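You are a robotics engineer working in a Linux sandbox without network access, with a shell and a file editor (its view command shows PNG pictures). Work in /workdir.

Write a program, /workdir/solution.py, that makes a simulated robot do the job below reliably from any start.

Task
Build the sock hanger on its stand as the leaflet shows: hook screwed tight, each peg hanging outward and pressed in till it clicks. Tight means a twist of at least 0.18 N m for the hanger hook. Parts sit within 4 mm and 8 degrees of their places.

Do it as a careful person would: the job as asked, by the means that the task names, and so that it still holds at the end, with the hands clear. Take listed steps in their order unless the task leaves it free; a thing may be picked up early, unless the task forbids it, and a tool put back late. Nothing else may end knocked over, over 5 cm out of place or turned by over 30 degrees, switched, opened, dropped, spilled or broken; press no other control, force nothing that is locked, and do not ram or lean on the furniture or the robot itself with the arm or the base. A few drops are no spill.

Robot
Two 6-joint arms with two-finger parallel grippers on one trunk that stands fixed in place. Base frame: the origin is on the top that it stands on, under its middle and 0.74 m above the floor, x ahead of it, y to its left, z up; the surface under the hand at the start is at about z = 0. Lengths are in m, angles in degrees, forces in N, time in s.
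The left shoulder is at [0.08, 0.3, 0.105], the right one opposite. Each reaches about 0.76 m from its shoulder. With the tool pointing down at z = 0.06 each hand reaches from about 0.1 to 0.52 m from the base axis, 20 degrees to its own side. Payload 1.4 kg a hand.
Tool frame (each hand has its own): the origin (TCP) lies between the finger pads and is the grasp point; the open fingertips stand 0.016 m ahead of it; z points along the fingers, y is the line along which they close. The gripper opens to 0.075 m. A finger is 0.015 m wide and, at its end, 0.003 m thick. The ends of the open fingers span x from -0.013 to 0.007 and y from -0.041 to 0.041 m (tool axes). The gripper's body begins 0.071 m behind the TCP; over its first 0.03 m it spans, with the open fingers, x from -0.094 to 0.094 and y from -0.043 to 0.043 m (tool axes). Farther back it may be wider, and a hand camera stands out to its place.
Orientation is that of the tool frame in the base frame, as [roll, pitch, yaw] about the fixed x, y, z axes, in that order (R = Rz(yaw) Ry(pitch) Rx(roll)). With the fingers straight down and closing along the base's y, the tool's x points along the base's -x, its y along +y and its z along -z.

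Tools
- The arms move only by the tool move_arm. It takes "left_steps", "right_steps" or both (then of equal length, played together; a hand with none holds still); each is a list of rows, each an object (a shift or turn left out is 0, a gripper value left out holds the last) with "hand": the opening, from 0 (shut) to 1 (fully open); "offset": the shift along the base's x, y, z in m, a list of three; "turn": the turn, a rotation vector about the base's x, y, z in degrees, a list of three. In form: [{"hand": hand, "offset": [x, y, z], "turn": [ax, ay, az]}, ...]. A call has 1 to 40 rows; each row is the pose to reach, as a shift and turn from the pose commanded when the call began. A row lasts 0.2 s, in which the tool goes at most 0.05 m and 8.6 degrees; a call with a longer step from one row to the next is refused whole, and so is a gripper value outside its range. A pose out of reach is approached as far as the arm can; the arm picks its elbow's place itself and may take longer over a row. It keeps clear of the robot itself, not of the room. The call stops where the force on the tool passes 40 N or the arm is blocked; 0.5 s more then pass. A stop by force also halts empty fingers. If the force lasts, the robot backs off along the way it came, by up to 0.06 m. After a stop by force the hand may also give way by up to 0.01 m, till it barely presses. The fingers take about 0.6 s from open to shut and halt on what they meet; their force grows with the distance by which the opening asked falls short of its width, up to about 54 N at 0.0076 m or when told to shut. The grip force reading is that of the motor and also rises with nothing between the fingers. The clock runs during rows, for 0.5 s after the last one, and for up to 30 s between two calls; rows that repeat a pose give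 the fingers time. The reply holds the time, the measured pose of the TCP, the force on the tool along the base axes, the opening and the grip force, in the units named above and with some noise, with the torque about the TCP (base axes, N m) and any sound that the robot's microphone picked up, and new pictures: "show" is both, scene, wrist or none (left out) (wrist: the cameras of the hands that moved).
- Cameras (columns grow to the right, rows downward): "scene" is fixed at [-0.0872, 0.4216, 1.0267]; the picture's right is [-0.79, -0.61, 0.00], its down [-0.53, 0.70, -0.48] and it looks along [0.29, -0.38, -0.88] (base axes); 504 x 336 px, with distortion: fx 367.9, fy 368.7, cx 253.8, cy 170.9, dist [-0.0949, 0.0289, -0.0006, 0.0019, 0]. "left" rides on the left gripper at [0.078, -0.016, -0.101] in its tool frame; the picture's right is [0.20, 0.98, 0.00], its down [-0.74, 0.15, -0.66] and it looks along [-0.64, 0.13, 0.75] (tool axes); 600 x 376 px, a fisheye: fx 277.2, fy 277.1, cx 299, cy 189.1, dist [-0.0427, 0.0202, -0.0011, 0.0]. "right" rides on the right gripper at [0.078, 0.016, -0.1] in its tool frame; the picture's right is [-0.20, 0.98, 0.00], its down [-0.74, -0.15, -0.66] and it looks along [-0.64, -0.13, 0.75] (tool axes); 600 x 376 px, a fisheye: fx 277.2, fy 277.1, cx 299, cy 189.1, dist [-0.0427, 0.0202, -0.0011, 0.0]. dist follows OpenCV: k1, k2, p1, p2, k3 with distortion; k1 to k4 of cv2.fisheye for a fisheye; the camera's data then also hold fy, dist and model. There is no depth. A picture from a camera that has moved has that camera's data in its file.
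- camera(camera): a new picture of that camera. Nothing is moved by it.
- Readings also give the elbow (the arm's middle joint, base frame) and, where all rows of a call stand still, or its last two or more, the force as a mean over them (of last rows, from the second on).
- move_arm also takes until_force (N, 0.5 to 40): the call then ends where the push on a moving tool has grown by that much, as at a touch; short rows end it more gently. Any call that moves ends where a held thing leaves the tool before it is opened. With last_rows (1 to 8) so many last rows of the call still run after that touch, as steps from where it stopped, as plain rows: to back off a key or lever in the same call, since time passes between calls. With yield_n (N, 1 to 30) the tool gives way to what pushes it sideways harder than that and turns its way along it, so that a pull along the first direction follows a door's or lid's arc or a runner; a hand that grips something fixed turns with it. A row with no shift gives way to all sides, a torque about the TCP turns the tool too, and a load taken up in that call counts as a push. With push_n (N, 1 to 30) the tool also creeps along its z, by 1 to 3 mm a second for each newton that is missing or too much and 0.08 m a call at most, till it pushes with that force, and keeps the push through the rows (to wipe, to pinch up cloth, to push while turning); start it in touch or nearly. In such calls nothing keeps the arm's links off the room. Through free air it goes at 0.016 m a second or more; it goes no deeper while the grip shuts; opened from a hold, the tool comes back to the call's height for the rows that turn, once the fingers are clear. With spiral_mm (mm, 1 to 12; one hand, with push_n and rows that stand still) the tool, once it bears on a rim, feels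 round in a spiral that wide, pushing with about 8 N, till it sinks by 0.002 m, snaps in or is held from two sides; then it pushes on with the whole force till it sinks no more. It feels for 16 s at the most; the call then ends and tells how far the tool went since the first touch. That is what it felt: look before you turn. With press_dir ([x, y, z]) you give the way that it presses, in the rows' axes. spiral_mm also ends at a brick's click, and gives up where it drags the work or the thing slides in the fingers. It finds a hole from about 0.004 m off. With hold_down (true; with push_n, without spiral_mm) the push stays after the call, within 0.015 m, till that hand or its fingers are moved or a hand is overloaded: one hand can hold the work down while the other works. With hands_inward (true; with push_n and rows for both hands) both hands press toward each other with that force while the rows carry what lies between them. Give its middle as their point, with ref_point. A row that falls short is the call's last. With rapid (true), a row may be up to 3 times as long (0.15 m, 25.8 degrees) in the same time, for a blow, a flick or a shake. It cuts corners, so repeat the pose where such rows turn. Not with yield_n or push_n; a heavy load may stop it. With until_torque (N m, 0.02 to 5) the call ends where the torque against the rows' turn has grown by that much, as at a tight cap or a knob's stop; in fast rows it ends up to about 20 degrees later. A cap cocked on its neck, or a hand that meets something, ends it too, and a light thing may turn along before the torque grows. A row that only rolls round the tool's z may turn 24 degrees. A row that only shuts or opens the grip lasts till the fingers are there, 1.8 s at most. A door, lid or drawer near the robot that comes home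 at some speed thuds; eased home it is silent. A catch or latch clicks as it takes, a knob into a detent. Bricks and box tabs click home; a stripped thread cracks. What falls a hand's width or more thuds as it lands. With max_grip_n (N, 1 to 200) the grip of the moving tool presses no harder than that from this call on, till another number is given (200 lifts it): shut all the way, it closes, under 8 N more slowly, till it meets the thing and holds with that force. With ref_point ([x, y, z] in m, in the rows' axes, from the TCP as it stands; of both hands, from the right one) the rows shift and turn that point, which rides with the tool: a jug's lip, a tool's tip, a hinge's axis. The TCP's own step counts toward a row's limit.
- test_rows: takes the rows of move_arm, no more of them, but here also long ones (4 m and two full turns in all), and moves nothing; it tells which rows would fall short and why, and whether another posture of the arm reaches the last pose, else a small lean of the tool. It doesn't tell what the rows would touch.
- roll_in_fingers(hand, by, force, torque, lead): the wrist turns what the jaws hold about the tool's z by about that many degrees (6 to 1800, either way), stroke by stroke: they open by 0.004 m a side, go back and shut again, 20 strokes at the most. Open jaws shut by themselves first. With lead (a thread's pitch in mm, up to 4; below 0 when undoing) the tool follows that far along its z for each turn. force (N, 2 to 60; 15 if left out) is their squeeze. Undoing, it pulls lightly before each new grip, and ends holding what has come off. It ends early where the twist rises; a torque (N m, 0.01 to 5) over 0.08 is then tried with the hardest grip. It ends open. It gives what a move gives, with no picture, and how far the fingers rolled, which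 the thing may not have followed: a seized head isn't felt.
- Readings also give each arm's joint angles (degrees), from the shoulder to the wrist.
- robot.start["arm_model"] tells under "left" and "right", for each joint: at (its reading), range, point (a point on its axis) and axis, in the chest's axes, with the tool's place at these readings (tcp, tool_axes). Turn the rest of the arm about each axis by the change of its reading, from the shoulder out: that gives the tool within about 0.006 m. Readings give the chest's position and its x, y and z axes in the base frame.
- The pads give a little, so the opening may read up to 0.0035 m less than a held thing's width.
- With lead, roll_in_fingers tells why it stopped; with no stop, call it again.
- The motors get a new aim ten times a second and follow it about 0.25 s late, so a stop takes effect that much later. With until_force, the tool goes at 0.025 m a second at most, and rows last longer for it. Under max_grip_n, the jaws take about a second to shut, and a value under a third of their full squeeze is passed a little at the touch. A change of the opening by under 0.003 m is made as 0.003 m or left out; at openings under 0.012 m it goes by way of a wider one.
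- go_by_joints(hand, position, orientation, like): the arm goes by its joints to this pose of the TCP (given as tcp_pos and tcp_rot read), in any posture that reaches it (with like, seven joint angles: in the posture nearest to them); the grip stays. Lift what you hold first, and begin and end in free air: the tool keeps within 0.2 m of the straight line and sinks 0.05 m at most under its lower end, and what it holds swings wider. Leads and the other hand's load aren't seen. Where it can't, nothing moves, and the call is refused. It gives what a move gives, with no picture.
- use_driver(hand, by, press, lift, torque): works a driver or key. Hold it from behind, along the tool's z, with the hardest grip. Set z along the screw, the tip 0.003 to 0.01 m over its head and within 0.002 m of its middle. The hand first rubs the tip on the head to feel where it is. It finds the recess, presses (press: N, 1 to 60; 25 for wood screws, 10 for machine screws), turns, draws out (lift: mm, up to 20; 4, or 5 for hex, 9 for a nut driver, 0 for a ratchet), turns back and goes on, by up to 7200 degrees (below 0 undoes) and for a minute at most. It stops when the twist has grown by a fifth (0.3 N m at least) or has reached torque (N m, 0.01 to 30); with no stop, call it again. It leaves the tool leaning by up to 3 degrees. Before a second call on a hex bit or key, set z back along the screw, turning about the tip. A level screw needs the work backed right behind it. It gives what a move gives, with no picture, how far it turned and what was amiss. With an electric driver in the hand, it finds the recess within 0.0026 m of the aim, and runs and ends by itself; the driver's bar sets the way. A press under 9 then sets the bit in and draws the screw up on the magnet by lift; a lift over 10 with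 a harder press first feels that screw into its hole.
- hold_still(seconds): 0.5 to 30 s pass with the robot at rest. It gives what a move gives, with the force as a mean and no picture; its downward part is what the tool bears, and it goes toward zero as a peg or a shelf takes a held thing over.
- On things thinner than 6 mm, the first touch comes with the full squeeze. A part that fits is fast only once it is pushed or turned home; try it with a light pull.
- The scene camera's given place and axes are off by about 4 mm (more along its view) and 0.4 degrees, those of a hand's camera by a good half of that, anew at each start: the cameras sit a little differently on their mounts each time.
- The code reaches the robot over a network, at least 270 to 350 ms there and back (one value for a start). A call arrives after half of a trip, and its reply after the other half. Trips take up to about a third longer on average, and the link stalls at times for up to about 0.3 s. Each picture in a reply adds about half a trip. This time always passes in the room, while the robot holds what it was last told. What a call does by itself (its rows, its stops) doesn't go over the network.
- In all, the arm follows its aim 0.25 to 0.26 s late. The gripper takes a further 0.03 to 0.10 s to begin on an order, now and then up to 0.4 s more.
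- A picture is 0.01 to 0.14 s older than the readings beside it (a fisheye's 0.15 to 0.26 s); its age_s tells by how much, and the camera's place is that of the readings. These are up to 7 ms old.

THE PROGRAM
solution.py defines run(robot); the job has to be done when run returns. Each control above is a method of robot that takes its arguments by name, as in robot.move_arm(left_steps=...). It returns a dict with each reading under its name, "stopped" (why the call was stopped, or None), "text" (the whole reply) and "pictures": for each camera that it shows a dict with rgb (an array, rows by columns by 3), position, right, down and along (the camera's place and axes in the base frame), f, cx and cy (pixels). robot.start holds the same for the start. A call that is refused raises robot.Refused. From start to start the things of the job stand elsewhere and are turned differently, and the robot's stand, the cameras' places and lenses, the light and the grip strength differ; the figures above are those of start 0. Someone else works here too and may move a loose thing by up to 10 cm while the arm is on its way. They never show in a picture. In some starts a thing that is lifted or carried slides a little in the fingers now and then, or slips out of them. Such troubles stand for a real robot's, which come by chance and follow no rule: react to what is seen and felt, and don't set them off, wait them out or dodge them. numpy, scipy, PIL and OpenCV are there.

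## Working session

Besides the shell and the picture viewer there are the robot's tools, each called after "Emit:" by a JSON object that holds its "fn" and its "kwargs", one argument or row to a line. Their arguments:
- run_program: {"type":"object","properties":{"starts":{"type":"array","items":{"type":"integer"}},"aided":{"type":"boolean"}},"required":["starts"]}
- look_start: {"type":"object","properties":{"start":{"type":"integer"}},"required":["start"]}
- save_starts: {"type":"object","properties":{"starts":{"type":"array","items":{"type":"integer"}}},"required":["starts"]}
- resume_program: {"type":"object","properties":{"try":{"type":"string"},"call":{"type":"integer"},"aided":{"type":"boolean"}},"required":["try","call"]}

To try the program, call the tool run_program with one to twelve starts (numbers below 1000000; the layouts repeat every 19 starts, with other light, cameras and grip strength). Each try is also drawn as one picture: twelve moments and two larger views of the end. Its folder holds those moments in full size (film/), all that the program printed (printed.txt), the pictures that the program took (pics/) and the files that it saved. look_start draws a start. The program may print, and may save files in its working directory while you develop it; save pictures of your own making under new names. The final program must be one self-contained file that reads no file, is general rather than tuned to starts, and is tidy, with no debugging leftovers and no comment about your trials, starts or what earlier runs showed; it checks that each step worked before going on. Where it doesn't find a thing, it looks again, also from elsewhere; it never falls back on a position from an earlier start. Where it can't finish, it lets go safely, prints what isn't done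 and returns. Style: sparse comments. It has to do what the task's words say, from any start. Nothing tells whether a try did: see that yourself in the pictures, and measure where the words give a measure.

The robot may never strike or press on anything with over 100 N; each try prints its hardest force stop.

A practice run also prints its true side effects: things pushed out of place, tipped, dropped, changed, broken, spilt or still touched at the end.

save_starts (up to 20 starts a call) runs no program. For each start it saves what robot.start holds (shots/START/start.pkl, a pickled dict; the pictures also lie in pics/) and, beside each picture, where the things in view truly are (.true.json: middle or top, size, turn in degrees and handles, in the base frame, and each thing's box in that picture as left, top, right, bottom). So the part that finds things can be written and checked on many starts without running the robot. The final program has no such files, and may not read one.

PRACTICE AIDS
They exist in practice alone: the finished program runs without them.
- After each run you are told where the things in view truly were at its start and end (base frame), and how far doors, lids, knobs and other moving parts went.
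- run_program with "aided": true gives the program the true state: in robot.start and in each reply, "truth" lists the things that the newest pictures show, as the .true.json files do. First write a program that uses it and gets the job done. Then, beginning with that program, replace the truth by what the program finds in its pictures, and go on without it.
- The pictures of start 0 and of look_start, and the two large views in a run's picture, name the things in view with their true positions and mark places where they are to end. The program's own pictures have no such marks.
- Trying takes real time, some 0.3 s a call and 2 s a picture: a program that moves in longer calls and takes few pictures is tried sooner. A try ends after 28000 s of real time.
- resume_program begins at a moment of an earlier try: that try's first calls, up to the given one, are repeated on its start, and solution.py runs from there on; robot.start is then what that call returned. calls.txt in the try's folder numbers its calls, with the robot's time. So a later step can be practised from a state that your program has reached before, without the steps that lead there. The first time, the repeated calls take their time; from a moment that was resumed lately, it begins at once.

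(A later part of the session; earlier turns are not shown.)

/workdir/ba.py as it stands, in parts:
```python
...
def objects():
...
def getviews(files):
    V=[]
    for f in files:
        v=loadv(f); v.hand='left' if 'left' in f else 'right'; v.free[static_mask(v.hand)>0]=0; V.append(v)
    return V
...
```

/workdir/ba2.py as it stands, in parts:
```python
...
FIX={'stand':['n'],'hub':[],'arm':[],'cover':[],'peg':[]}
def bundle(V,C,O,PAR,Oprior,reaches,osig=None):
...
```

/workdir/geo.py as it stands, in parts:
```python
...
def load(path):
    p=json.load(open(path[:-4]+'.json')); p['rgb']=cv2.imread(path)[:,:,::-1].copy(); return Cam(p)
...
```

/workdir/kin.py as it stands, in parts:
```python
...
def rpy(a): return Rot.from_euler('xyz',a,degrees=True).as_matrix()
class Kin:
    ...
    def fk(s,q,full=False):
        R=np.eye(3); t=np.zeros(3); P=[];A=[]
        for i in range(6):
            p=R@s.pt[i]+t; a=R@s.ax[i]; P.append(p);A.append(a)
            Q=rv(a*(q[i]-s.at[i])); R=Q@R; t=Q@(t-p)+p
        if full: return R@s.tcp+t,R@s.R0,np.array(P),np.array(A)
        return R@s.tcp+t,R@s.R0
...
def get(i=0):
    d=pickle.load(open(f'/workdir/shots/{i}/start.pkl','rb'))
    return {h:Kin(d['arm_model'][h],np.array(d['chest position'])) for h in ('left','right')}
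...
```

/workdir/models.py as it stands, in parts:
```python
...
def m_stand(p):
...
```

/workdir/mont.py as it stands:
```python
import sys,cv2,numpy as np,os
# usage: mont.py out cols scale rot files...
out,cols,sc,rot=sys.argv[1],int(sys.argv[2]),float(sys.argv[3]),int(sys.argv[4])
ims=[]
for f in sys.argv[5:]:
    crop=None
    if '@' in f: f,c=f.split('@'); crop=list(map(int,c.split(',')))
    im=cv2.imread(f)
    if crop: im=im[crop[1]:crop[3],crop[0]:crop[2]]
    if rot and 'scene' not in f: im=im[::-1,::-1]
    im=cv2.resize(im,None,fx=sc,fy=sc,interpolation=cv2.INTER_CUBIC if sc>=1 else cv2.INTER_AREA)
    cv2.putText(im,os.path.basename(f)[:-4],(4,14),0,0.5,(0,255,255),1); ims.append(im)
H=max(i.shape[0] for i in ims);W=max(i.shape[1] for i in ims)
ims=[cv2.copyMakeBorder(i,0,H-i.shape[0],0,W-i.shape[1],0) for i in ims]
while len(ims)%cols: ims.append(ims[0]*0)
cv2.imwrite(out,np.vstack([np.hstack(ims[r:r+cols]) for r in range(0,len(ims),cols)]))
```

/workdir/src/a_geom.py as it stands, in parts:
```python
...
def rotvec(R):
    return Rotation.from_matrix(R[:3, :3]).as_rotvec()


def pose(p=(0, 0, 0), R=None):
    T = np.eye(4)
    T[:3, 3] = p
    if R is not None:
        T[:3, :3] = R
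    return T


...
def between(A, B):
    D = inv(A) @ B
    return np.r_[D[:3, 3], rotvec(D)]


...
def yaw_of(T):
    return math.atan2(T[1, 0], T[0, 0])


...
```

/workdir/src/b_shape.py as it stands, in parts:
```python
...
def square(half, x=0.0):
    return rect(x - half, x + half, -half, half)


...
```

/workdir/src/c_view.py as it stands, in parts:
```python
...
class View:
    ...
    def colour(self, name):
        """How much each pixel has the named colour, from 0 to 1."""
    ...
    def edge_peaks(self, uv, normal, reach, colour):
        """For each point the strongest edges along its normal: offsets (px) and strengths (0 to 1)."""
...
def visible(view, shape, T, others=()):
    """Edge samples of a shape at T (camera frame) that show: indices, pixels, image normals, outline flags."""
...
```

View /workdir/v/a.png

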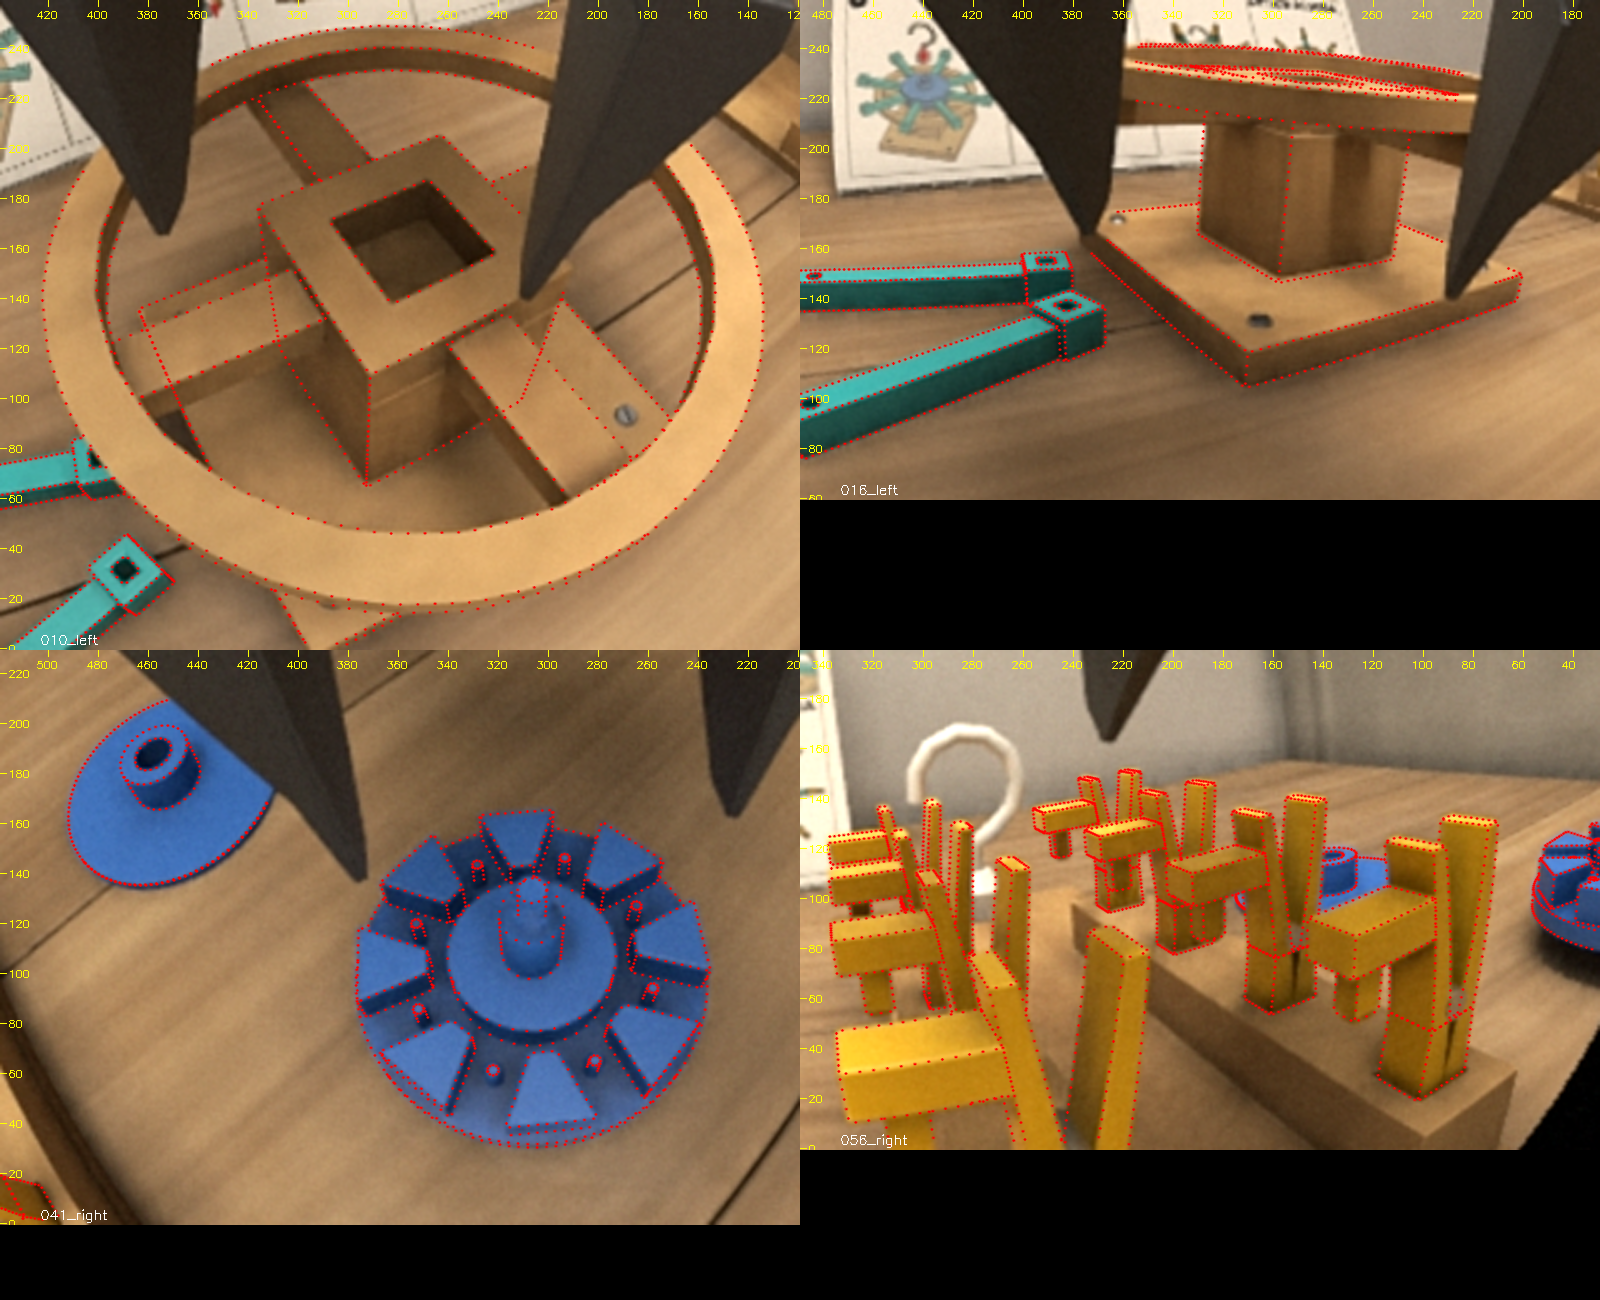

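```bash
cd /workdir; cat > t2.py <<'EOF'
from ba2 import *
import copy
fs,C0,O0,PAR0=pickle.load(open('ba1.pkl','rb')); V=getviews(fs); Op=[T for n,T in objects()]
for k in 'z0 z1 zb zs zt z2 pz'.split(): PAR0['hub'][k]+=2.5
PAR0['hub'].update(pr=2.2,rt=4.,zs=47); PAR0['cover'].update(t=4,h=18.5); FIX['cover']=['h']; FIX['hub']=['zt']; PAR0['hub']['zt']=62
PAR0['stand'].update(s0=71,s1=79.5,sw=9); PAR0['arm'].update(h=12,hh=15,hb=0); FIX['arm']=['hb']
for gam in (1.0,2.2):
    for v in V: v.soft=cv2.GaussianBlur(v.rgb.astype(np.float32),(0,0),0.7); [v.colour(c) for c in ('teal','blue','yellow')]; v.soft=cv2.GaussianBlur((v.rgb.astype(np.float32)/140)**gam*140/gam**0.5,(0,0),0.7)
    C,O,PAR=copy.deepcopy((C0,O0,PAR0))
    bundle(V,C,O,PAR,Op,[6,5,4,3,3,2])
    if gam==1: pickle.dump((fs,C,O,PAR),open('ba2.pkl','wb'))
fs,C,O,PAR=pickle.load(open('ba2.pkl','rb')); V=getviews(fs)
for n in (20,24,28,32,36,40,48):
    for ph in (0,180/n):
        q=dict(PAR['stand'],n=n,ph=ph); best=0
        for dr in (0,0.3):
            q2=dict(q,Ro=q['Ro']+dr,Ri=q['Ri']+dr)
            s=m_stand(q2); t=[]
            for a,v in enumerate(V):
                if any(k in v.name for k in ('009_l','010_l','011_l','013_l','072_r','073_r')):
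                    i,uv,nr,_=visible(v,s,inv(C[a])@O[0][1]); m=np.hypot(*s.P[i,:2].T)>0.077; m&=s.P[i,2]>0.085
                    off,st=v.edge_peaks(uv[m],nr[m],2,None); t.append(off[:,0][st[:,0]>0.5])
            t=np.concatenate(t); best=max(best,np.mean(1/(1+(t/0.3)**2)))
        print(n,ph,round(best,3))
for n,T in O: print(n,np.round(T[:3,3],4),round(yaw_of(T)/DEG,1))
EOF
time python3 t2.py
```

```text
6 {'stand': 0.837, 'arm': 0.85, 'hub': 0.706, 'cover': 0.75, 'peg': 0.693}
5 {'stand': 0.836, 'arm': 0.862, 'hub': 0.742, 'cover': 0.888, 'peg': 0.694}
4 {'stand': 0.837, 'arm': 0.863, 'hub': 0.742, 'cover': 0.893, 'peg': 0.694}
3 {'stand': 0.835, 'arm': 0.862, 'hub': 0.741, 'cover': 0.894, 'peg': 0.693}
3 {'stand': 0.835, 'arm': 0.862, 'hub': 0.742, 'cover': 0.894, 'peg': 0.694}
2 {'stand': 0.834, 'arm': 0.861, 'hub': 0.741, 'cover': 0.893, 'peg': 0.693}
arm x0=-7.55 L=90.47 hx0=8.49 hx1=8.62 w=5.82 h=11.30 hw=8.60 hh=14.14 sq=3.44 r=2.80
hub f=13.31? z0=13.94 z1=20.14 R=44.77 rb=19.98 zb=31.88 rs=7.04 zs=48.92 rt=2.97 a0=24.88 b0=3.02 a1=41.87 b1=10.00 z2=31.24 pr=1.31 pR=29.92 pz=28.99
cover R=44.76 t=3.80 rb=13.70 r=7.49
stand B=69.80 bt=12.64 P=29.88 pz=83.66 S=15.69 Ro=94.38 Ri=80.04 r0=80.07 r1=89.49 sw=8.87 s0=68.19 s1=79.50 ph=-2.76
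peg w=5.83 bw=5.90 bx0=-6.93 ix=12.83 sl=0.11 bh=7.24 pw=2.76 pl=10.16 cx=21.00 zk=-18.62 tk=5.01 zt=15.36 tt=3.39 dz=0.01 fw=6.91 zb=-33.33
6 {'stand': 0.837, 'arm': 0.825, 'hub': 0.685, 'cover': 0.74, 'peg': 0.661}
5 {'stand': 0.837, 'arm': 0.834, 'hub': 0.708, 'cover': 0.898, 'peg': 0.661}
4 {'stand': 0.838, 'arm': 0.834, 'hub': 0.71, 'cover': 0.901, 'peg': 0.661}
3 {'stand': 0.837, 'arm': 0.834, 'hub': 0.718, 'cover': 0.902, 'peg': 0.66}
3 {'stand': 0.837, 'arm': 0.834, 'hub': 0.717, 'cover': 0.902, 'peg': 0.661}
2 {'stand': 0.836, 'arm': 0.833, 'hub': 0.717, 'cover': 0.9, 'peg': 0.66}
arm x0=-7.53 L=90.43 hx0=8.32 hx1=8.59 w=5.69 h=11.84 hw=8.50 hh=14.66 sq=3.71 r=3.07
hub f=13.26? z0=14.56 z1=20.16 R=44.89 rb=19.86 zb=32.01 rs=7.10 zs=49.02 rt=2.94 a0=25.05 b0=2.89 a1=41.80 b1=9.99 z2=31.47 pr=1.21 pR=29.93 pz=29.19
cover R=44.60 t=4.10 rb=13.73 r=7.76
stand B=69.62 bt=13.24 P=29.81 pz=84.12 S=15.82 Ro=94.27 Ri=80.09 r0=80.31 r1=89.98 sw=8.79 s0=68.38 s1=79.96 ph=-2.79
peg w=5.88 bw=5.83 bx0=-6.85 ix=12.82 sl=0.11 bh=7.23 pw=2.82 pl=9.99 cx=20.99 zk=-18.62 tk=5.11 zt=15.43 tt=3.27 dz=-0.02 fw=6.99 zb=-33.44
20 0 0.43
20 9.0 0.428
24 0 0.524
24 7.5 0.513
28 0 0.564
28 6.428571428571429 0.561
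32 0 0.615
32 5.625 0.605
36 0 0.618
36 5.0 0.613
40 0 0.604
40 4.5 0.592
48 0 0.55
48 3.75 0.573
stand [0.3803 0.0208 0.    ] 0.0
hub [ 0.2345 -0.4581 -0.    ] -65.3
cover [ 0.3828 -0.424  -0.    ] -115.0
arm [0.1366 0.1618 0.    ] -81.0
arm [0.2261 0.2537 0.    ] -99.9
arm [0.326  0.2138 0.    ] -69.8
arm [ 0.4138  0.2122 -0.    ] -100.6
arm [0.188  0.4143 0.    ] -78.2
arm [ 0.2644  0.3734 -0.    ] -69.2
arm [0.3828 0.3823 0.    ] -87.0
arm [ 0.5126  0.4166 -0.    ] -112.5
peg [ 0.2177 -0.2217  0.0604] -89.0
peg [ 0.2676 -0.2207  0.0603] -88.9
peg [ 0.3177 -0.2197  0.0602] -89.1
peg [ 0.3678 -0.2188  0.0602] -89.1
peg [ 0.219  -0.2937  0.0604] -88.9
peg [ 0.269  -0.2928  0.0604] -89.0
peg [ 0.319  -0.2918  0.0603] -89.0
peg [ 0.369  -0.2908  0.0603] -89.1
real	0m33.264s
user	0m44.869s
sys	0m0.565s
```

```bash
cd /workdir; cat > t3.py <<'EOF'
from ba2 import *
import kin
fs,C,O,PAR=pickle.load(open('ba2.pkl','rb')); V=getviews(fs)
LOG=pickle.load(open('runs/003_start0/log.pkl','rb')); K=kin.get(0)
U=np.array([MM,MM,MM,DEG,DEG,DEG]); D={'left':[],'right':[]}; prev={h:K[h].at for h in HANDS}
np.set_printoptions(suppress=True,linewidth=200,precision=2)
for h,r in LOG:
    q=np.radians(np.array(r[h+'_joint angles'])[[0,1,3,4,5,6]]); dq=q-prev[h]; prev[h]=q
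    if h not in r['pictures']: continue
    p=r['pictures'][h]['position']
    a=[i for i,v in enumerate(V) if '003_' in v.name and norm(v.T[:3,3]-p)<2e-4]
    if not a: continue
    a=a[0]; Tt=pose(r[h+'_tcp_pos'],kin.rpy(r[h+'_tcp_rot'])); M=inv(Tt)@V[a].T
    x,R,P,A=K[h].fk(q,True)
    true=C[a]@inv(M); e=np.r_[true[:3,3]-Tt[:3,3],rotvec(true[:3,:3]@Tt[:3,:3].T)]
    J=np.r_[np.cross(A,x-P).T,A.T]; dj=np.linalg.solve(J,e)
    print(V[a].name[-13:-4],np.round(q/DEG),'fk',np.round(between(Tt,pose(x,R))/U,1),'err',np.round(e/U,1),'dj',np.round(dj/DEG,1),np.sign(dq).astype(int))
    D[h].append((q,dq,Tt,e,J,P,A))
    print(M[:3,3]*1000) if len(D[h])==1 else 0
pickle.dump(D,open('err0.pkl','wb'))
EOF
python3 t3.py
```

```text
/007_left [38. 49. 30. 82. 90. -1.] fk [-0.4  0.5 -0.1  0.1  0.  -0. ] err [-5.5 -1.6  0.1  0.8 -1.4 -0.5] dj [ 1.1 -4.4  8.3 -4.5  1.6  0.1] [ 1 -1  1  1 -1 -1]
[  78.59  -15.34 -100.84]
/009_left [40. 46. 39. 85. 90.  0.] fk [ 0.  -0.3 -0.2  0.   0.  -0. ] err [-4.9 -1.7 -0.8  0.8 -1.2 -0.6] dj [ 1.1 -2.3  4.3 -2.4  1.4  0.2] [ 1 -1  1  1 -1  1]
/010_left [39. 35. 58. 82. 90. -1.] fk [ 0.   0.3 -0.   0.  -0.  -0. ] err [-5.8 -3.1  1.2  0.6 -1.4 -0.9] dj [ 1.4 -1.6  2.3 -1.4  1.4  0.4] [-1 -1  1 -1  1 -1]
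/011_left [ 43.  39.  51.  87.  86. -56.] fk [ 0.3  0.1 -0.1 -0.   0.1  0. ] err [-1.7  0.9  1.6  1.  -1.4 -0.8] dj [ 0.8 -1.2  1.8 -0.9  1.7 -0.2] [ 1  1 -1  1 -1 -1]
/013_left [34. 41. 48. 87. 93. 43.] fk [-0.1 -0.4 -0.3 -0.  -0.  -0. ] err [-4.8 -6.7  0.7  0.6 -1.4 -1. ] dj [ 1.6 -1.1  1.6 -1.3  1.3  0.5] [-1  1 -1  1  1  1]
/014_left [36. 10. 94. 61. 89. -3.] fk [-0.3 -0.  -0.3  0.  -0.   0. ] err [-5.4 -0.6  1.9  0.7 -1.5 -0.5] dj [ 1.4 -1.6  1.5 -0.7  1.6  0.4] [ 1 -1  1 -1 -1 -1]
/016_left [ 40. -20. 137.  28.  87.  -4.] fk [ 0.3 -0.2  0.1  0.   0.1  0. ] err [-5.3  1.6  1.   0.7 -1.6 -0.4] dj [ 1.6 -2.1  1.4 -0.1  2.   0.1] [ 1 -1  1 -1 -1 -1]
/020_left [69. 30. 74. 41. 96.  7.] fk [-0.3  0.4 -0.  -0.  -0.   0. ] err [-6.2 -1.1 -5.3  0.8 -1.7 -0.4] dj [ 1.4 -0.2  1.5 -1.3  2.  -0.2] [ 1  1 -1 -1  1  1]
/021_left [69. 28. 86. 16. 93.  3.] fk [ 0.4  0.1  0.2 -0.   0.1  0. ] err [-7.4 -0.4 -7.   0.8 -1.8 -0.4] dj [ 1.4 -0.1  1.8 -1.6  2.1 -0.8] [ 0 -1  1 -1 -1 -1]
/025_left [-5. 27. 93. 60. 90. -6.] fk [-0.1 -0.3 -0.3 -0.   0.   0.1] err [-4.3 -2.1  3.   0.4 -0.9 -1.1] dj [ 0.5 -2.   2.1 -1.   0.3 -0.6] [-1  1 -1 -1  1 -1]
/026_left [-5. 34. 80. 66. 90. -5.] fk [-0.5 -0.4  0.   0.  -0.   0.1] err [-4.3 -0.8  3.   0.4 -1.1 -0.9] dj [ 0.3 -2.3  2.8 -1.6  0.3 -0.6] [ 1  1 -1  1 -1  1]
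/029_left [  8.  16. 109.  55.  90. -80.] fk [-0.1  0.  -0.1 -0.  -0.   0.1] err [-2.4  4.1  4.7  0.8 -1.1 -0.7] dj [-0.2 -1.8  1.4 -0.5  1.  -0.8] [ 1 -1  1 -1 -1  1]
/032_left [-20.  18. 101.  61.  90.  74.] fk [ 0.3 -0.1 -0.3 -0.   0.1 -0. ] err [ 0.8 -3.3  3.2  0.8 -1.3 -1.1] dj [ 0.8 -1.4  1.  -1.   0.4 -0.3] [-1 -1  1 -1 -1  1]
/034_left [-19.  19. 105.  56.  90.  74.] fk [ 0.4 -0.2 -0.  -0.  -0.  -0. ] err [ 0.8 -2.7  3.1  0.7 -1.2 -1. ] dj [ 0.6 -1.3  1.  -1.   0.3 -0.3] [ 1  1  1 -1  1  1]
/035_left [-10.  -2. 127.  26.  85.  -9.] fk [ 0.4 -0.7  0.1  0.   0.   0. ] err [-7.  -1.1  2.5  0.8 -0.8 -0.4] dj [ 0.3 -2.5  2.1 -0.5  0.5 -0.4] [ 1 -1  1 -1 -1 -1]
039_right [-42.  12. 100.  68.  90.  -2.] fk [-0.3 -0.1  0.   0.   0.  -0. ] err [-6.3  0.1 -0.9 -1.7  1.   2.4] dj [ 0.6 -1.4  1.9 -0.9  1.9 -1.8] [-1  1  1 -1 -1 -1]
[  76.71   16.53 -100.33]
041_right [-42.   6. 108.  66.  90.  -2.] fk [-0.1 -0.1 -0.5 -0.  -0.  -0. ] err [-6.5 -0.3 -0.6 -1.8  0.9  2.3] dj [ 0.5 -1.5  1.7 -0.7  1.9 -1.8] [-1 -1  1 -1 -1 -1]
042_right [-42. -14. 125.  43.  89.  -2.] fk [-0.7  0.2 -0.2  0.  -0.1 -0.1] err [-7.8  0.4 -0.4 -2.1  1.3  1. ] dj [ 0.4 -1.8  1.6 -0.2  2.  -1.5] [-1 -1  1 -1 -1  1]
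045_right [-41. -11. 122.  53.  77. -39.] fk [-0.1 -0.4  0.   0.1  0.1  0. ] err [-7.1 -1.8 -0.7 -2.3  0.7  1.3] dj [ 0.1 -1.7  1.5 -0.4  1.8 -1.8] [ 1  1 -1  1 -1 -1]
046_right [-45.  -9. 120.  54. 104.  43.] fk [-0.6  0.2 -0.2 -0.  -0.1  0. ] err [-6.9  2.9  0.2 -1.6  1.8  1.6] dj [ 0.9 -1.5  1.3  0.   2.1 -1.3] [-1  1 -1  1  1  1]
049_right [-22.  37.  73.  70.  90.  -2.] fk [-0.3  0.3 -0.4 -0.1 -0.  -0. ] err [-4.7 -2.  -0.4 -2.2  0.6  0.9] dj [ 0.5 -1.2  2.  -1.1  2.2 -0.4] [ 1  1 -1  1  1  1]
053_right [ 16.  -6. 113.  72.  90.  16.] fk [-0.2 -0.3 -0.2 -0.   0.  -0. ] err [-0.8 -1.9  0.8 -2.5 -1.6  2.2] dj [ 1.9 -1.   0.4 -0.3  2.8 -0.3] [ 1 -1  1 -1 -1  1]
055_right [ 23. -32. 134.  50. 101.  20.] fk [-0.5 -0.1 -0.2 -0.  -0.1  0.1] err [-1.9 -1.5  2.2 -2.9 -1.6  0.9] dj [ 2.8 -1.   0.3  0.4  3.8  0.2] [ 1 -1  1 -1  1  1]
056_right [ 30. -48. 148.  34. 112.  21.] fk [-0.5 -0.   0.  -0.  -0.1 -0. ] err [-2.7 -1.4  2.3 -2.9 -1.6 -0.1] dj [ 3.7 -0.8  0.3  0.7  5.   0.3] [ 1 -1  1 -1  1  1]
059_right [  2. -14. 122.  71.  90.  90.] fk [-0.1  0.2 -0.3 -0.  -0.  -0.1] err [-3.7  0.6 -0.1 -2.8 -0.6  2.4] dj [ 2.4 -0.9  0.2  0.2  2.8 -0. ] [-1 -1  1  1 -1  1]
060_right [ 21.  -8. 117.  80. 113. 112.] fk [-0.1  0.2  0.3  0.   0.  -0. ] err [ 0.   2.6  2.2 -2.3 -0.8  2.3] dj [ 2.6  0.1 -0.3  0.5  2.4  0.7] [ 1  1 -1  1  1  1]
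063_right [ 31.  -6. 116.  71.  90. -60.] fk [-0.  -0.5 -0.4  0.1 -0.1  0.1] err [ 3.1  0.1  3.2 -1.5 -2.2  2.1] dj [ 1.5 -0.8  0.2 -0.6  2.4 -0.6] [ 1 -1  1 -1 -1 -1]
072_right [42. 47. 33. 87. 90. -1.] fk [-0.1 -0.3 -0.6 -0.  -0.1  0.1] err [ 0.1  2.  -0.3 -2.3 -2.5  1.6] dj [ 1.5 -0.2  0.4 -0.6  3.3 -0.8] [ 1  1 -1  1 -1 -1]
073_right [43. 28. 70. 47. 89. -2.] fk [-0.3  0.  -0.2  0.  -0.  -0.1] err [-1.6  6.4  3.8 -5.4  0.7 -2.7] dj [  2.4   5.3 -10.5   9.4   5.7   2.2] [ 1 -1  1 -1 -1 -1]
```

```bash
cd /workdir; cat > t4.py <<'EOF'
from models import *
import pickle
np.set_printoptions(suppress=True,linewidth=200,precision=2)
U=np.array([MM,MM,MM,DEG,DEG,DEG])
D=pickle.load(open('err0.pkl','rb'))
def skew(v): return np.cross(np.eye(3),v)
def feats(d,use):
    q,dq,T,e,J,P,A=d; x=T[:3,3]; R=T[:3,:3]; F={}
    F['base']=(np.block([[np.eye(3),-skew(x-P[0])],[np.zeros((3,3)),np.eye(3)]]),U*[5,5,5,1.5,1.5,1.5])
    F['joint']=(J,np.full(6,1.5*DEG))
    F['tool']=(np.block([[R,np.zeros((3,3))],[np.zeros((3,3)),R]]),U*[2,2,2,1,1,1])
    m=[(P[1]+P[2])/2,(P[2]+P[3])/2,(P[4]+P[5])/2]; ms=[1.3,1.0,1.4]
    tau=np.array([sum(w*9.8*A[j]@np.cross(c-P[j],-UP) for c,w,k in zip(m,ms,(1,2,5)) if k>=j) for j in range(6)])
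    F['sag']=(J*tau,np.array([1e-9,.15,.2,.7,.7,.7])*DEG)
    F['back']=(J*np.sign(dq),np.full(6,.2*DEG))
    F['ecc']=(np.c_[J*np.sin(q),J*np.cos(q)],np.full(12,.5*DEG))
    F['link']=(np.hstack([np.r_[np.cross(np.eye(3),x-P[j]).T@np.c_[A[j],np.cross(A[j],UP if j else [1,0,0]),np.cross(A[j],np.cross(A[j],UP if j else [1,0,0]))],np.c_[A[j],np.cross(A[j],UP if j else [1,0,0]),np.cross(A[j],np.cross(A[j],UP if j else [1,0,0]))]][:,1:] for j in range(1,5)]),np.full(8,.5*DEG))
    F['len']=(np.r_[np.array([P[2]-P[1],P[3]-P[2]]).T,np.zeros((3,2))],np.full(2,.01))
    return np.hstack([F[k][0] for k in use]),np.concatenate([F[k][1] for k in use])
for h in HANDS:
  ds=D[h] if h=='left' else D[h][:-1]
  for use in (['joint'],['joint','tool'],['base','joint','tool'],['joint','tool','sag'],['base','joint','tool','sag'],['base','joint','tool','sag','back'],['base','joint','tool','sag','ecc'],['base','joint','tool','sag','link','len'],['base','joint','tool','sag','link','len','ecc','back']):
    W=1/(U*[.5,.5,.5,.15,.15,.15]); res=[]
    def fit(ds):
        A=np.vstack([feats(d,use)[0]*W[:,None] for d in ds]); s=feats(ds[0],use)[1]; b=np.concatenate([d[3]*W for d in ds])
        return np.linalg.solve(A.T@A+np.diag(1/s**2),A.T@b)
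    for i,d in enumerate(ds): res.append((d[3]-feats(d,use)[0]@fit(ds[:i]+ds[i+1:]))/U)
    print(h,use,np.sqrt(np.mean(np.square(res),0)))
    if len(use)in(2,4): t=fit(ds); print('    ',t/feats(ds[0],use)[1])
EOF
python3 t4.py
```

```text
left ['joint'] [2.47 2.46 4.14 0.5  0.8  0.17]
left ['joint', 'tool'] [1.8  1.89 2.5  0.55 0.68 0.2 ]
     [ 0.41  0.05  0.39 -0.74  0.71  0.    2.36 -1.22 -2.49  0.06 -0.07  0.47]
left ['base', 'joint', 'tool'] [0.59 0.77 0.48 0.12 0.15 0.17]
left ['joint', 'tool', 'sag'] [1.67 2.21 1.55 0.53 0.53 0.19]
left ['base', 'joint', 'tool', 'sag'] [0.62 0.82 0.47 0.1  0.12 0.16]
     [-0.78 -0.27  0.3   0.01 -0.83 -0.04  0.06  0.63 -0.24 -0.88  0.56 -0.16  2.13 -1.   -1.21  0.35  0.06  0.47  0.    0.22  0.53  0.37  0.52  0.08]
left ['base', 'joint', 'tool', 'sag', 'back'] [0.37 0.44 0.49 0.09 0.14 0.1 ]
left ['base', 'joint', 'tool', 'sag', 'ecc'] [0.7  0.76 0.41 0.09 0.12 0.16]
left ['base', 'joint', 'tool', 'sag', 'link', 'len'] [0.7  0.76 0.41 0.09 0.12 0.18]
left ['base', 'joint', 'tool', 'sag', 'link', 'len', 'ecc', 'back'] [0.43 0.34 0.47 0.1  0.15 0.12]
right ['joint'] [2.86 2.95 2.21 0.41 0.44 0.42]
right ['joint', 'tool'] [2.32 2.26 1.77 0.44 0.43 0.4 ]
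     [ 0.73 -0.03  0.79 -0.89  1.51 -0.61  1.   -0.56 -2.98  0.18 -0.38 -0.14]
right ['base', 'joint', 'tool'] [0.64 0.75 0.62 0.24 0.19 0.41]
right ['joint', 'tool', 'sag'] [2.22 2.4  1.56 0.45 0.42 0.4 ]
right ['base', 'joint', 'tool', 'sag'] [0.56 0.78 0.36 0.17 0.12 0.41]
     [-0.46  0.95  0.02  0.12 -0.51  0.18  0.16  0.26 -0.01 -0.53  1.63 -0.81  0.59 -0.4  -0.79  0.18 -0.28 -0.44  0.    0.3   0.26  0.54  1.08  0.54]
right ['base', 'joint', 'tool', 'sag', 'back'] [0.57 0.88 0.36 0.19 0.13 0.41]
right ['base', 'joint', 'tool', 'sag', 'ecc'] [0.67 0.77 0.38 0.17 0.19 0.46]
right ['base', 'joint', 'tool', 'sag', 'link', 'len'] [0.65 0.95 0.22 0.16 0.13 0.42]
right ['base', 'joint', 'tool', 'sag', 'link', 'len', 'ecc', 'back'] [0.58 0.94 0.25 0.16 0.17 0.46]
```

```bash
cd /workdir; cat > solution.py <<'EOF'
import numpy as np, pickle, os
from scipy.spatial.transform import Rotation as Rot
def rv(a): return Rot.from_rotvec(a).as_matrix()
def rpy(a): return Rot.from_euler('xyz',a,degrees=True).as_matrix()
def tool(yaw,tilt,side=0):
    return rv([0,0,np.radians(yaw)])@rv([0,-np.radians(tilt),0])@rv([np.radians(side),0,0])@np.diag([-1.,1,-1])
def run(robot):
    LOG=[]; r=robot.start
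    C={h:[np.array(r[h+'_tcp_pos']),rpy(r[h+'_tcp_rot'])] for h in ('left','right')}
    def go(h,p,R,show='none',hand=None,rep=1,v=0.03,**kw):
        d=np.array(p)-C[h][0]; w=Rot.from_matrix(R@C[h][1].T).as_rotvec(degrees=True)
        n=int(max(np.linalg.norm(d)/v,np.linalg.norm(w)/7))+1
        rows=[dict(offset=list(d*(i+1)/n),turn=list(w*(i+1)/n)) for i in range(n)]
        if hand is not None:
            for x in rows: x['hand']=hand
        rows+=[rows[-1]]*rep
        r=robot.move_arm(**{h+'_steps':rows},show=show,**kw)
        C[h]=[np.array(p),R]
        LOG.append((h,np.array(p),R,r))
        print('GO',h,np.round(p,4),np.round((r[h+'_tcp_pos']-np.array(p))*1000,1),r[h+'_force'],r[h+'_grip_width'],r['time'],r['stopped'])
        return r
    for h,s in (('left',1),('right',-1)):
        go(h,[0.40,0.33*s,0.30],tool(0,60))
        for o in (1,0.75,0.5,0.3,0.15,0): go(h,[0.40,0.33*s,0.30],tool(0,60),'wrist',o,3)
    go('left',[0.33,0.12,0.30],tool(-70,70),hand=1)
    for p,R in (([0.36,-0.06,0.22],tool(20,20)),([0.36,-0.06,0.22],tool(80,20))):
        go('right',p,R,hand=1); print(robot.camera(camera='left').keys())
    go('right',[0.36,-0.06,0.22],tool(20,20),hand=0,rep=4); robot.camera(camera='left')
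    go('right',[0.40,-0.33,0.25],tool(0,40),hand=1)
    rng=np.random.default_rng(0)
    p=np.array([0.36,0.04,0.16]); R=tool(-40,18)
    go('left',p,R)
    for ax in range(3):
        for d in [1]*5+[-1]*9+[1]*4:
            p=p+np.eye(3)[ax]*d*0.001; go('left',p,R)
    for k in range(25):
        go('left',p+rng.uniform(-1,1,3)*0.008,rv(rng.uniform(-1,1,3)*0.04)@R,v=rng.choice([0.003,0.03]))
    r=robot.hold_still(seconds=5); print(r['text'])
    pickle.dump(LOG,open('log.pkl','wb'))
EOF
```

```text
(no output)
```

Emit:
{"fn": "run_program", "kwargs": {
  "starts": [0]
}}

```text
start 0: the program ran to its end; ended at 156 s after 103 calls; force stops 0; side effects: none; picture: runs/004_start0/film.png
truly, at the start (base frame, m): hanger hub middle [0.234, -0.458, 0.031], turned -65.0 degrees; hub cover middle [0.383, -0.424, 0.009], turned -115.0 degrees; hanger arm middle [0.144, 0.115, 0.008], turned -81.0 degrees; hanger arm middle [0.218, 0.207, 0.008], turned -100.0 degrees; hanger arm middle [0.342, 0.169, 0.008], turned -70.0 degrees; hanger arm middle [0.405, 0.166, 0.008], turned -101.0 degrees; hanger arm middle [0.198, 0.368, 0.008], turned -78.0 degrees; hanger arm middle [0.281, 0.329, 0.008], turned -69.0 degrees; hanger arm middle [0.385, 0.335, 0.008], turned -87.0 degrees; hanger arm middle [0.495, 0.372, 0.008], turned -112.0 degrees; hanger hook middle [0.448, -0.275, 0.054], turned -89.0 degrees; sock peg middle [0.218, -0.234, 0.042], turned -89.0 degrees; sock peg middle [0.268, -0.233, 0.042], turned -89.0 degrees; sock peg middle [0.318, -0.232, 0.042], turned -89.0 degrees; sock peg middle [0.368, -0.231, 0.042], turned -89.0 degrees; sock peg middle [0.219, -0.306, 0.042], turned -89.0 degrees
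truly, at the end (base frame, m): hanger hub middle [0.234, -0.458, 0.031], turned -65.0 degrees; hub cover middle [0.383, -0.424, 0.009], turned -115.0 degrees; hanger arm middle [0.144, 0.115, 0.008], turned -81.0 degrees; hanger arm middle [0.218, 0.207, 0.008], turned -100.0 degrees; hanger arm middle [0.342, 0.169, 0.008], turned -70.0 degrees; hanger arm middle [0.405, 0.166, 0.008], turned -101.0 degrees; hanger arm middle [0.198, 0.368, 0.008], turned -78.0 degrees; hanger arm middle [0.281, 0.329, 0.008], turned -69.0 degrees; hanger arm middle [0.385, 0.335, 0.008], turned -87.0 degrees; hanger arm middle [0.495, 0.372, 0.008], turned -112.0 degrees; hanger hook middle [0.448, -0.275, 0.054], turned -89.0 degrees; sock peg middle [0.218, -0.234, 0.042], turned -89.0 degrees; sock peg middle [0.268, -0.233, 0.042], turned -89.0 degrees; sock peg middle [0.318, -0.232, 0.042], turned -89.0 degrees; sock peg middle [0.368, -0.231, 0.042], turned -89.0 degrees; sock peg middle [0.219, -0.306, 0.042], turned -89.0 degrees
left [0.368  0.0477 0.163 ] [-1.5 -0.7  0.1] [-5.5, 4.2, -3.5] 0.0749 121.0 None
GO left [0.3635 0.0404 0.157 ] [0.4 0.3 1.4] [-0.8, 0.8, -0.1] 0.0749 122.8 None
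GO left [0.3577 0.0411 0.1571] [ 0.4 -0.7 -1.1] [1.3, -1.4, 0.5] 0.0749 124.2 None
GO left [0.3556 0.042  0.1533] [0.2 0.7 2.2] [-1.1, 1.0, -0.1] 0.0749 125.4 None
GO left [0.366  0.0329 0.1574] [-0.8 -0.3  0.4] [-1.8, 1.5, -0.7] 0.0749 126.6 None
GO left [0.3528 0.0385 0.1552] [ 1.  -0.4 -0.2] [1.5, -2.0, 1.9] 0.0749 128.7 None
GO left [0.3628 0.0352 0.1671] [1.1 1.3 2.4] [5.1, -5.5, 3.6] 0.0749 129.8 None
GO left [0.359  0.0473 0.16  ] [ 0.6 -1.3 -1. ] [1.7, -1.2, 0.5] 0.0749 131.1 None
GO left [0.3672 0.0394 0.1641] [-0.7 -0.3  0.4] [2.9, -3.2, 3.0] 0.0749 133.1 None
GO left [0.3638 0.0434 0.1669] [ 1.2 -0.4 -2.7] [1.6, -2.2, 1.0] 0.0749 134.5 None
GO left [0.3675 0.0322 0.1658] [-0.6  1.3  0.3] [-2.1, 2.5, -1.9] 0.0749 135.7 None
GO left [0.3662 0.0452 0.1597] [ 0.4 -1.5 -2.1] [2.3, -1.9, 0.9] 0.0749 136.9 None
GO left [0.3563 0.0406 0.1591] [-0.1 -0.8 -1.4] [2.4, -1.2, 1.9] 0.0749 138.7 None
GO left [0.3525 0.0435 0.1523] [-1.3 -0.4 -1.4] [-3.6, 3.5, -3.0] 0.0749 139.9 None
GO left [0.3531 0.0455 0.1531] [-0.7 -0.4 -1.2] [2.2, -1.4, 0.3] 0.0749 141.1 None
GO left [0.3561 0.0359 0.1662] [-0.5  0.4  0.7] [-5.9, 6.1, -5.2] 0.0749 142.3 None
GO left [0.3614 0.0409 0.165 ] [-0.3 -0.7  0. ] [-6.8, 6.0, -5.1] 0.0749 144.0 None
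GO left [0.362  0.0473 0.1579] [-1.  -1.4 -1.1] [0.3, -1.6, 2.0] 0.0749 145.2 None
GO left [0.3543 0.0385 0.1666] [-0.4 -0.4 -2.3] [1.8, -0.9, 0.0] 0.0749 146.4 None
GO left [0.3522 0.0378 0.1533] [-0.7 -1.2 -2.8] [1.7, -1.1, 0.4] 0.0749 147.6 None
GO left [0.3671 0.034  0.1658] [-1.2 -0.2 -0.8] [-1.5, 0.5, -1.3] 0.0749 150.0 None
time: 155.8
left_tcp_pos: [0.366, 0.0338, 0.1651]
left_tcp_rot: [-178.8, 19.8, 140.1]
left_force: [-1.5, 1.3, -1.3]
left_mean force: [-1.51, 0.93, -1.03]
left_torque: [0.01, -0.01, 0.02]
left_grip_width: 0.0749
left_finger_force: 0.1
left_joint angles: [40.6, 22.2, 0.0, 68.5, 69.5, 89.0, 0.6]
left_elbow: [0.151, 0.2219, 0.3491]
right_tcp_pos: [0.3993, -0.3281, 0.248]
right_tcp_rot: [180.0, 39.7, -180.0]
right_force: [1.1, 0.0, -0.1]
right_mean force: [0.28, 0.1, 0.3]
right_torque: [0.02, 0.01, -0.02]
right_grip_width: 0.0742
right_finger_force: 0.1
right_joint angles: [-6.0, -7.2, 0.0, 89.0, 58.6, 86.2, -4.6]
right_elbow: [0.047, -0.299, 0.3671]
chest position: [0.0002, -0.0002, 0.1051]
chest axes: [[1.0, 0.0, 0.0], [0.0, 1.0, 0.0], [0.0, 0.0, 1.0]]
```

```bash
cd /workdir; sed -n '1,3p;8,9p;24,76p' runs/004_start0/printed.txt | cut -c4-; P=runs/004_start0/pics; ls $P/*.png | xargs -n1 basename | tr '\n' ' '; python3 mont.py v/a.png 3 1 1 $(ls $P/*t.png | sed -n '3p;5p;8p;9p;11p;14,17p')
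```

```text
left [0.4  0.33 0.3 ] [ 0.4 -1.   1.3] [1.4, -0.2, 1.1] 0.0749 2.7 None
left [0.4  0.33 0.3 ] [ 0.4 -1.   1.3] [1.3, 0.4, 1.8] 0.0749 4.3 None
left [0.4  0.33 0.3 ] [ 0.5 -1.2  1.1] [0.5, -0.5, 0.4] 0.0562 6.2 None
right [ 0.4  -0.33  0.3 ] [-0.5  1.8  0.4] [0.0, 0.0, 0.6] 0.0749 17.1 None
right [ 0.4  -0.33  0.3 ] [-0.5  1.8  0.4] [-0.4, 0.8, 0.8] 0.0749 18.6 None
left [0.362 0.04  0.16 ] [0.  0.4 0.5] [-5.6, 6.3, -4.5] 0.0749 50.6 None
left [0.363 0.04  0.16 ] [-0.2 -0.1  0.6] [-1.6, 1.0, -1.2] 0.0749 51.8 None
left [0.364 0.04  0.16 ] [-1.2 -0.1  0.6] [-0.9, 1.2, -1.4] 0.0749 53.0 None
left [0.365 0.04  0.16 ] [-0.4  0.  -0.2] [-0.8, 1.4, -1.3] 0.0749 54.2 None
left [0.364 0.04  0.16 ] [ 0.3 -0.2 -0.1] [1.8, -1.5, 1.3] 0.0749 55.4 None
left [0.363 0.04  0.16 ] [ 1.3 -0.2 -0.2] [0.4, -0.4, 1.1] 0.0749 56.6 None
left [0.362 0.04  0.16 ] [ 0.5 -0.4 -1.9] [-0.3, 1.1, -1.4] 0.0749 57.8 None
left [0.361 0.04  0.16 ] [ 0.9  0.  -2.1] [1.7, -0.1, -0.2] 0.0749 59.0 None
left [0.36 0.04 0.16] [ 1.4 -0.3 -1.6] [1.8, -1.1, 0.4] 0.0749 60.2 None
left [0.359 0.04  0.16 ] [ 1.   0.  -1.1] [2.3, -1.0, 0.9] 0.0749 61.4 None
left [0.358 0.04  0.16 ] [ 1.5  0.2 -2.1] [1.1, -1.5, 0.8] 0.0749 62.6 None
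left [0.357 0.04  0.16 ] [ 1.3  0.2 -1.1] [6.5, -5.3, 3.4] 0.0749 63.8 None
left [0.356 0.04  0.16 ] [ 0.8  0.3 -1.9] [-4.5, 4.4, -3.9] 0.0749 65.0 None
left [0.357 0.04  0.16 ] [-0.2 -0.4 -1. ] [-0.5, 1.7, -1.1] 0.0749 66.2 None
left [0.358 0.04  0.16 ] [-0.4 -0.4 -0.1] [-1.3, 1.2, -1.7] 0.0749 67.4 None
left [0.359 0.04  0.16 ] [-0.7 -0.6  0.2] [-0.8, 1.1, -1.8] 0.0749 68.6 None
left [0.36 0.04 0.16] [-0.7 -1.   1.1] [-0.7, 1.6, -1.3] 0.0749 69.8 None
left [0.36  0.041 0.16 ] [-0.3 -1.4  0.8] [-0.2, -0.8, -0.3] 0.0749 71.0 None
left [0.36  0.042 0.16 ] [ 0.2 -1.2  0.7] [1.4, -1.6, 0.8] 0.0749 72.2 None
left [0.36  0.043 0.16 ] [ 0.3 -0.4 -1.2] [0.1, -0.6, -0.4] 0.0749 73.4 None
left [0.36  0.044 0.16 ] [ 0.2 -1.1 -1.4] [1.2, -2.2, 1.4] 0.0749 74.6 None
left [0.36  0.045 0.16 ] [ 1.1 -1.1 -1.6] [1.2, -0.9, 1.1] 0.0749 75.8 None
left [0.36  0.044 0.16 ] [ 0.1 -0.8 -1. ] [-0.5, 0.4, -1.6] 0.0749 77.0 None
left [0.36  0.043 0.16 ] [ 0.1  0.2 -0.9] [0.6, -0.8, 0.3] 0.0749 78.2 None
left [0.36  0.042 0.16 ] [0.4 0.2 0.3] [-4.0, 3.8, -2.9] 0.0749 79.4 None
left [0.36  0.041 0.16 ] [-0.1  0.7  0.2] [-1.9, 2.2, -1.5] 0.0749 80.6 None
left [0.36 0.04 0.16] [ 0.5 -0.1  0.2] [-3.3, 3.8, -2.7] 0.0749 81.8 None
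left [0.36  0.039 0.16 ] [0.5 0.8 0.3] [-1.6, 2.4, -1.8] 0.0749 83.0 None
left [0.36  0.038 0.16 ] [-0.1  1.5  0.2] [-0.9, 1.4, -1.5] 0.0749 84.2 None
left [0.36  0.037 0.16 ] [ 0.3  0.6 -0.1] [-1.0, 2.0, -1.2] 0.0749 85.5 None
left [0.36  0.036 0.16 ] [0.2 0.6 0.6] [-2.0, 2.0, -1.0] 0.0749 86.7 None
left [0.36  0.037 0.16 ] [ 0.3 -0.3  0.6] [0.0, 0.3, -0.7] 0.0749 87.8 None
left [0.36  0.038 0.16 ] [-0.1 -0.7  0. ] [-0.7, 1.0, -1.0] 0.0749 89.1 None
left [0.36  0.039 0.16 ] [ 0.2 -1.1 -0.5] [0.1, -1.7, 0.7] 0.0749 90.3 None
left [0.36 0.04 0.16] [-0.6 -1.5 -1.2] [6.6, -5.3, 4.1] 0.0749 91.5 None
left [0.36  0.04  0.161] [ 0.3 -0.8 -2.6] [1.6, -1.7, 0.8] 0.0749 92.7 None
left [0.36  0.04  0.162] [-0.2 -0.8 -2.5] [0.5, 0.7, -0.8] 0.0749 93.9 None
left [0.36  0.04  0.163] [-0.4 -1.  -2.3] [-0.7, 0.9, -1.2] 0.0749 95.1 None
left [0.36  0.04  0.164] [-0.1 -0.6 -1.6] [-0.9, 0.7, -1.7] 0.0749 96.3 None
left [0.36  0.04  0.165] [ 0.1 -0.4 -1.5] [-0.7, 1.0, -1.3] 0.0749 97.5 None
left [0.36  0.04  0.164] [ 0.  -0.9 -0.6] [0.5, -0.4, 0.2] 0.0749 98.7 None
left [0.36  0.04  0.163] [-0.4 -0.6 -1.7] [-0.2, -0.9, -0.5] 0.0749 99.9 None
left [0.36  0.04  0.162] [-0.3 -0.5 -0.7] [0.2, 0.0, 0.5] 0.0749 101.1 None
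left [0.36  0.04  0.161] [-0.8  0.3 -2.3] [1.3, -1.9, 1.3] 0.0749 102.3 None
left [0.36 0.04 0.16] [-0.7  0.2 -1.7] [0.2, -0.7, 1.2] 0.0749 103.5 None
left [0.36  0.04  0.159] [-0.8  0.2 -0.7] [0.8, -1.2, 1.5] 0.0749 104.7 None
left [0.36  0.04  0.158] [-0.3 -0.9 -1.1] [0.2, -1.8, 1.3] 0.0749 105.9 None
left [0.36  0.04  0.157] [ 0.  -0.8 -0.2] [0.9, -1.3, 0.9] 0.0749 107.1 None
left [0.36  0.04  0.156] [ 0.6 -0.8 -0.3] [0.5, -0.4, -0.1] 0.0749 108.3 None
left [0.36  0.04  0.157] [ 0.2 -0.9 -1.2] [1.1, 0.0, 1.2] 0.0749 109.5 None
left [0.36  0.04  0.158] [-0.3 -0.7 -2.1] [0.8, 0.0, -0.5] 0.0749 110.7 None
left [0.36  0.04  0.159] [-0.2 -0.3 -2. ] [-1.8, 0.9, -0.6] 0.0749 111.9 None
left [0.36 0.04 0.16] [ 0.1  0.2 -2.7] [4.1, -5.1, 2.4] 0.0749 113.1 None
000_left.png 000_right.png 000_scene.png 002_left.png 003_left.png 005_left.png 006_left.png 007_left.png 009_left.png 011_right.png 013_right.png 014_right.png 015_right.png 017_right.png 018_right.png 022_left.png 025_left.png 027_left.png 
```

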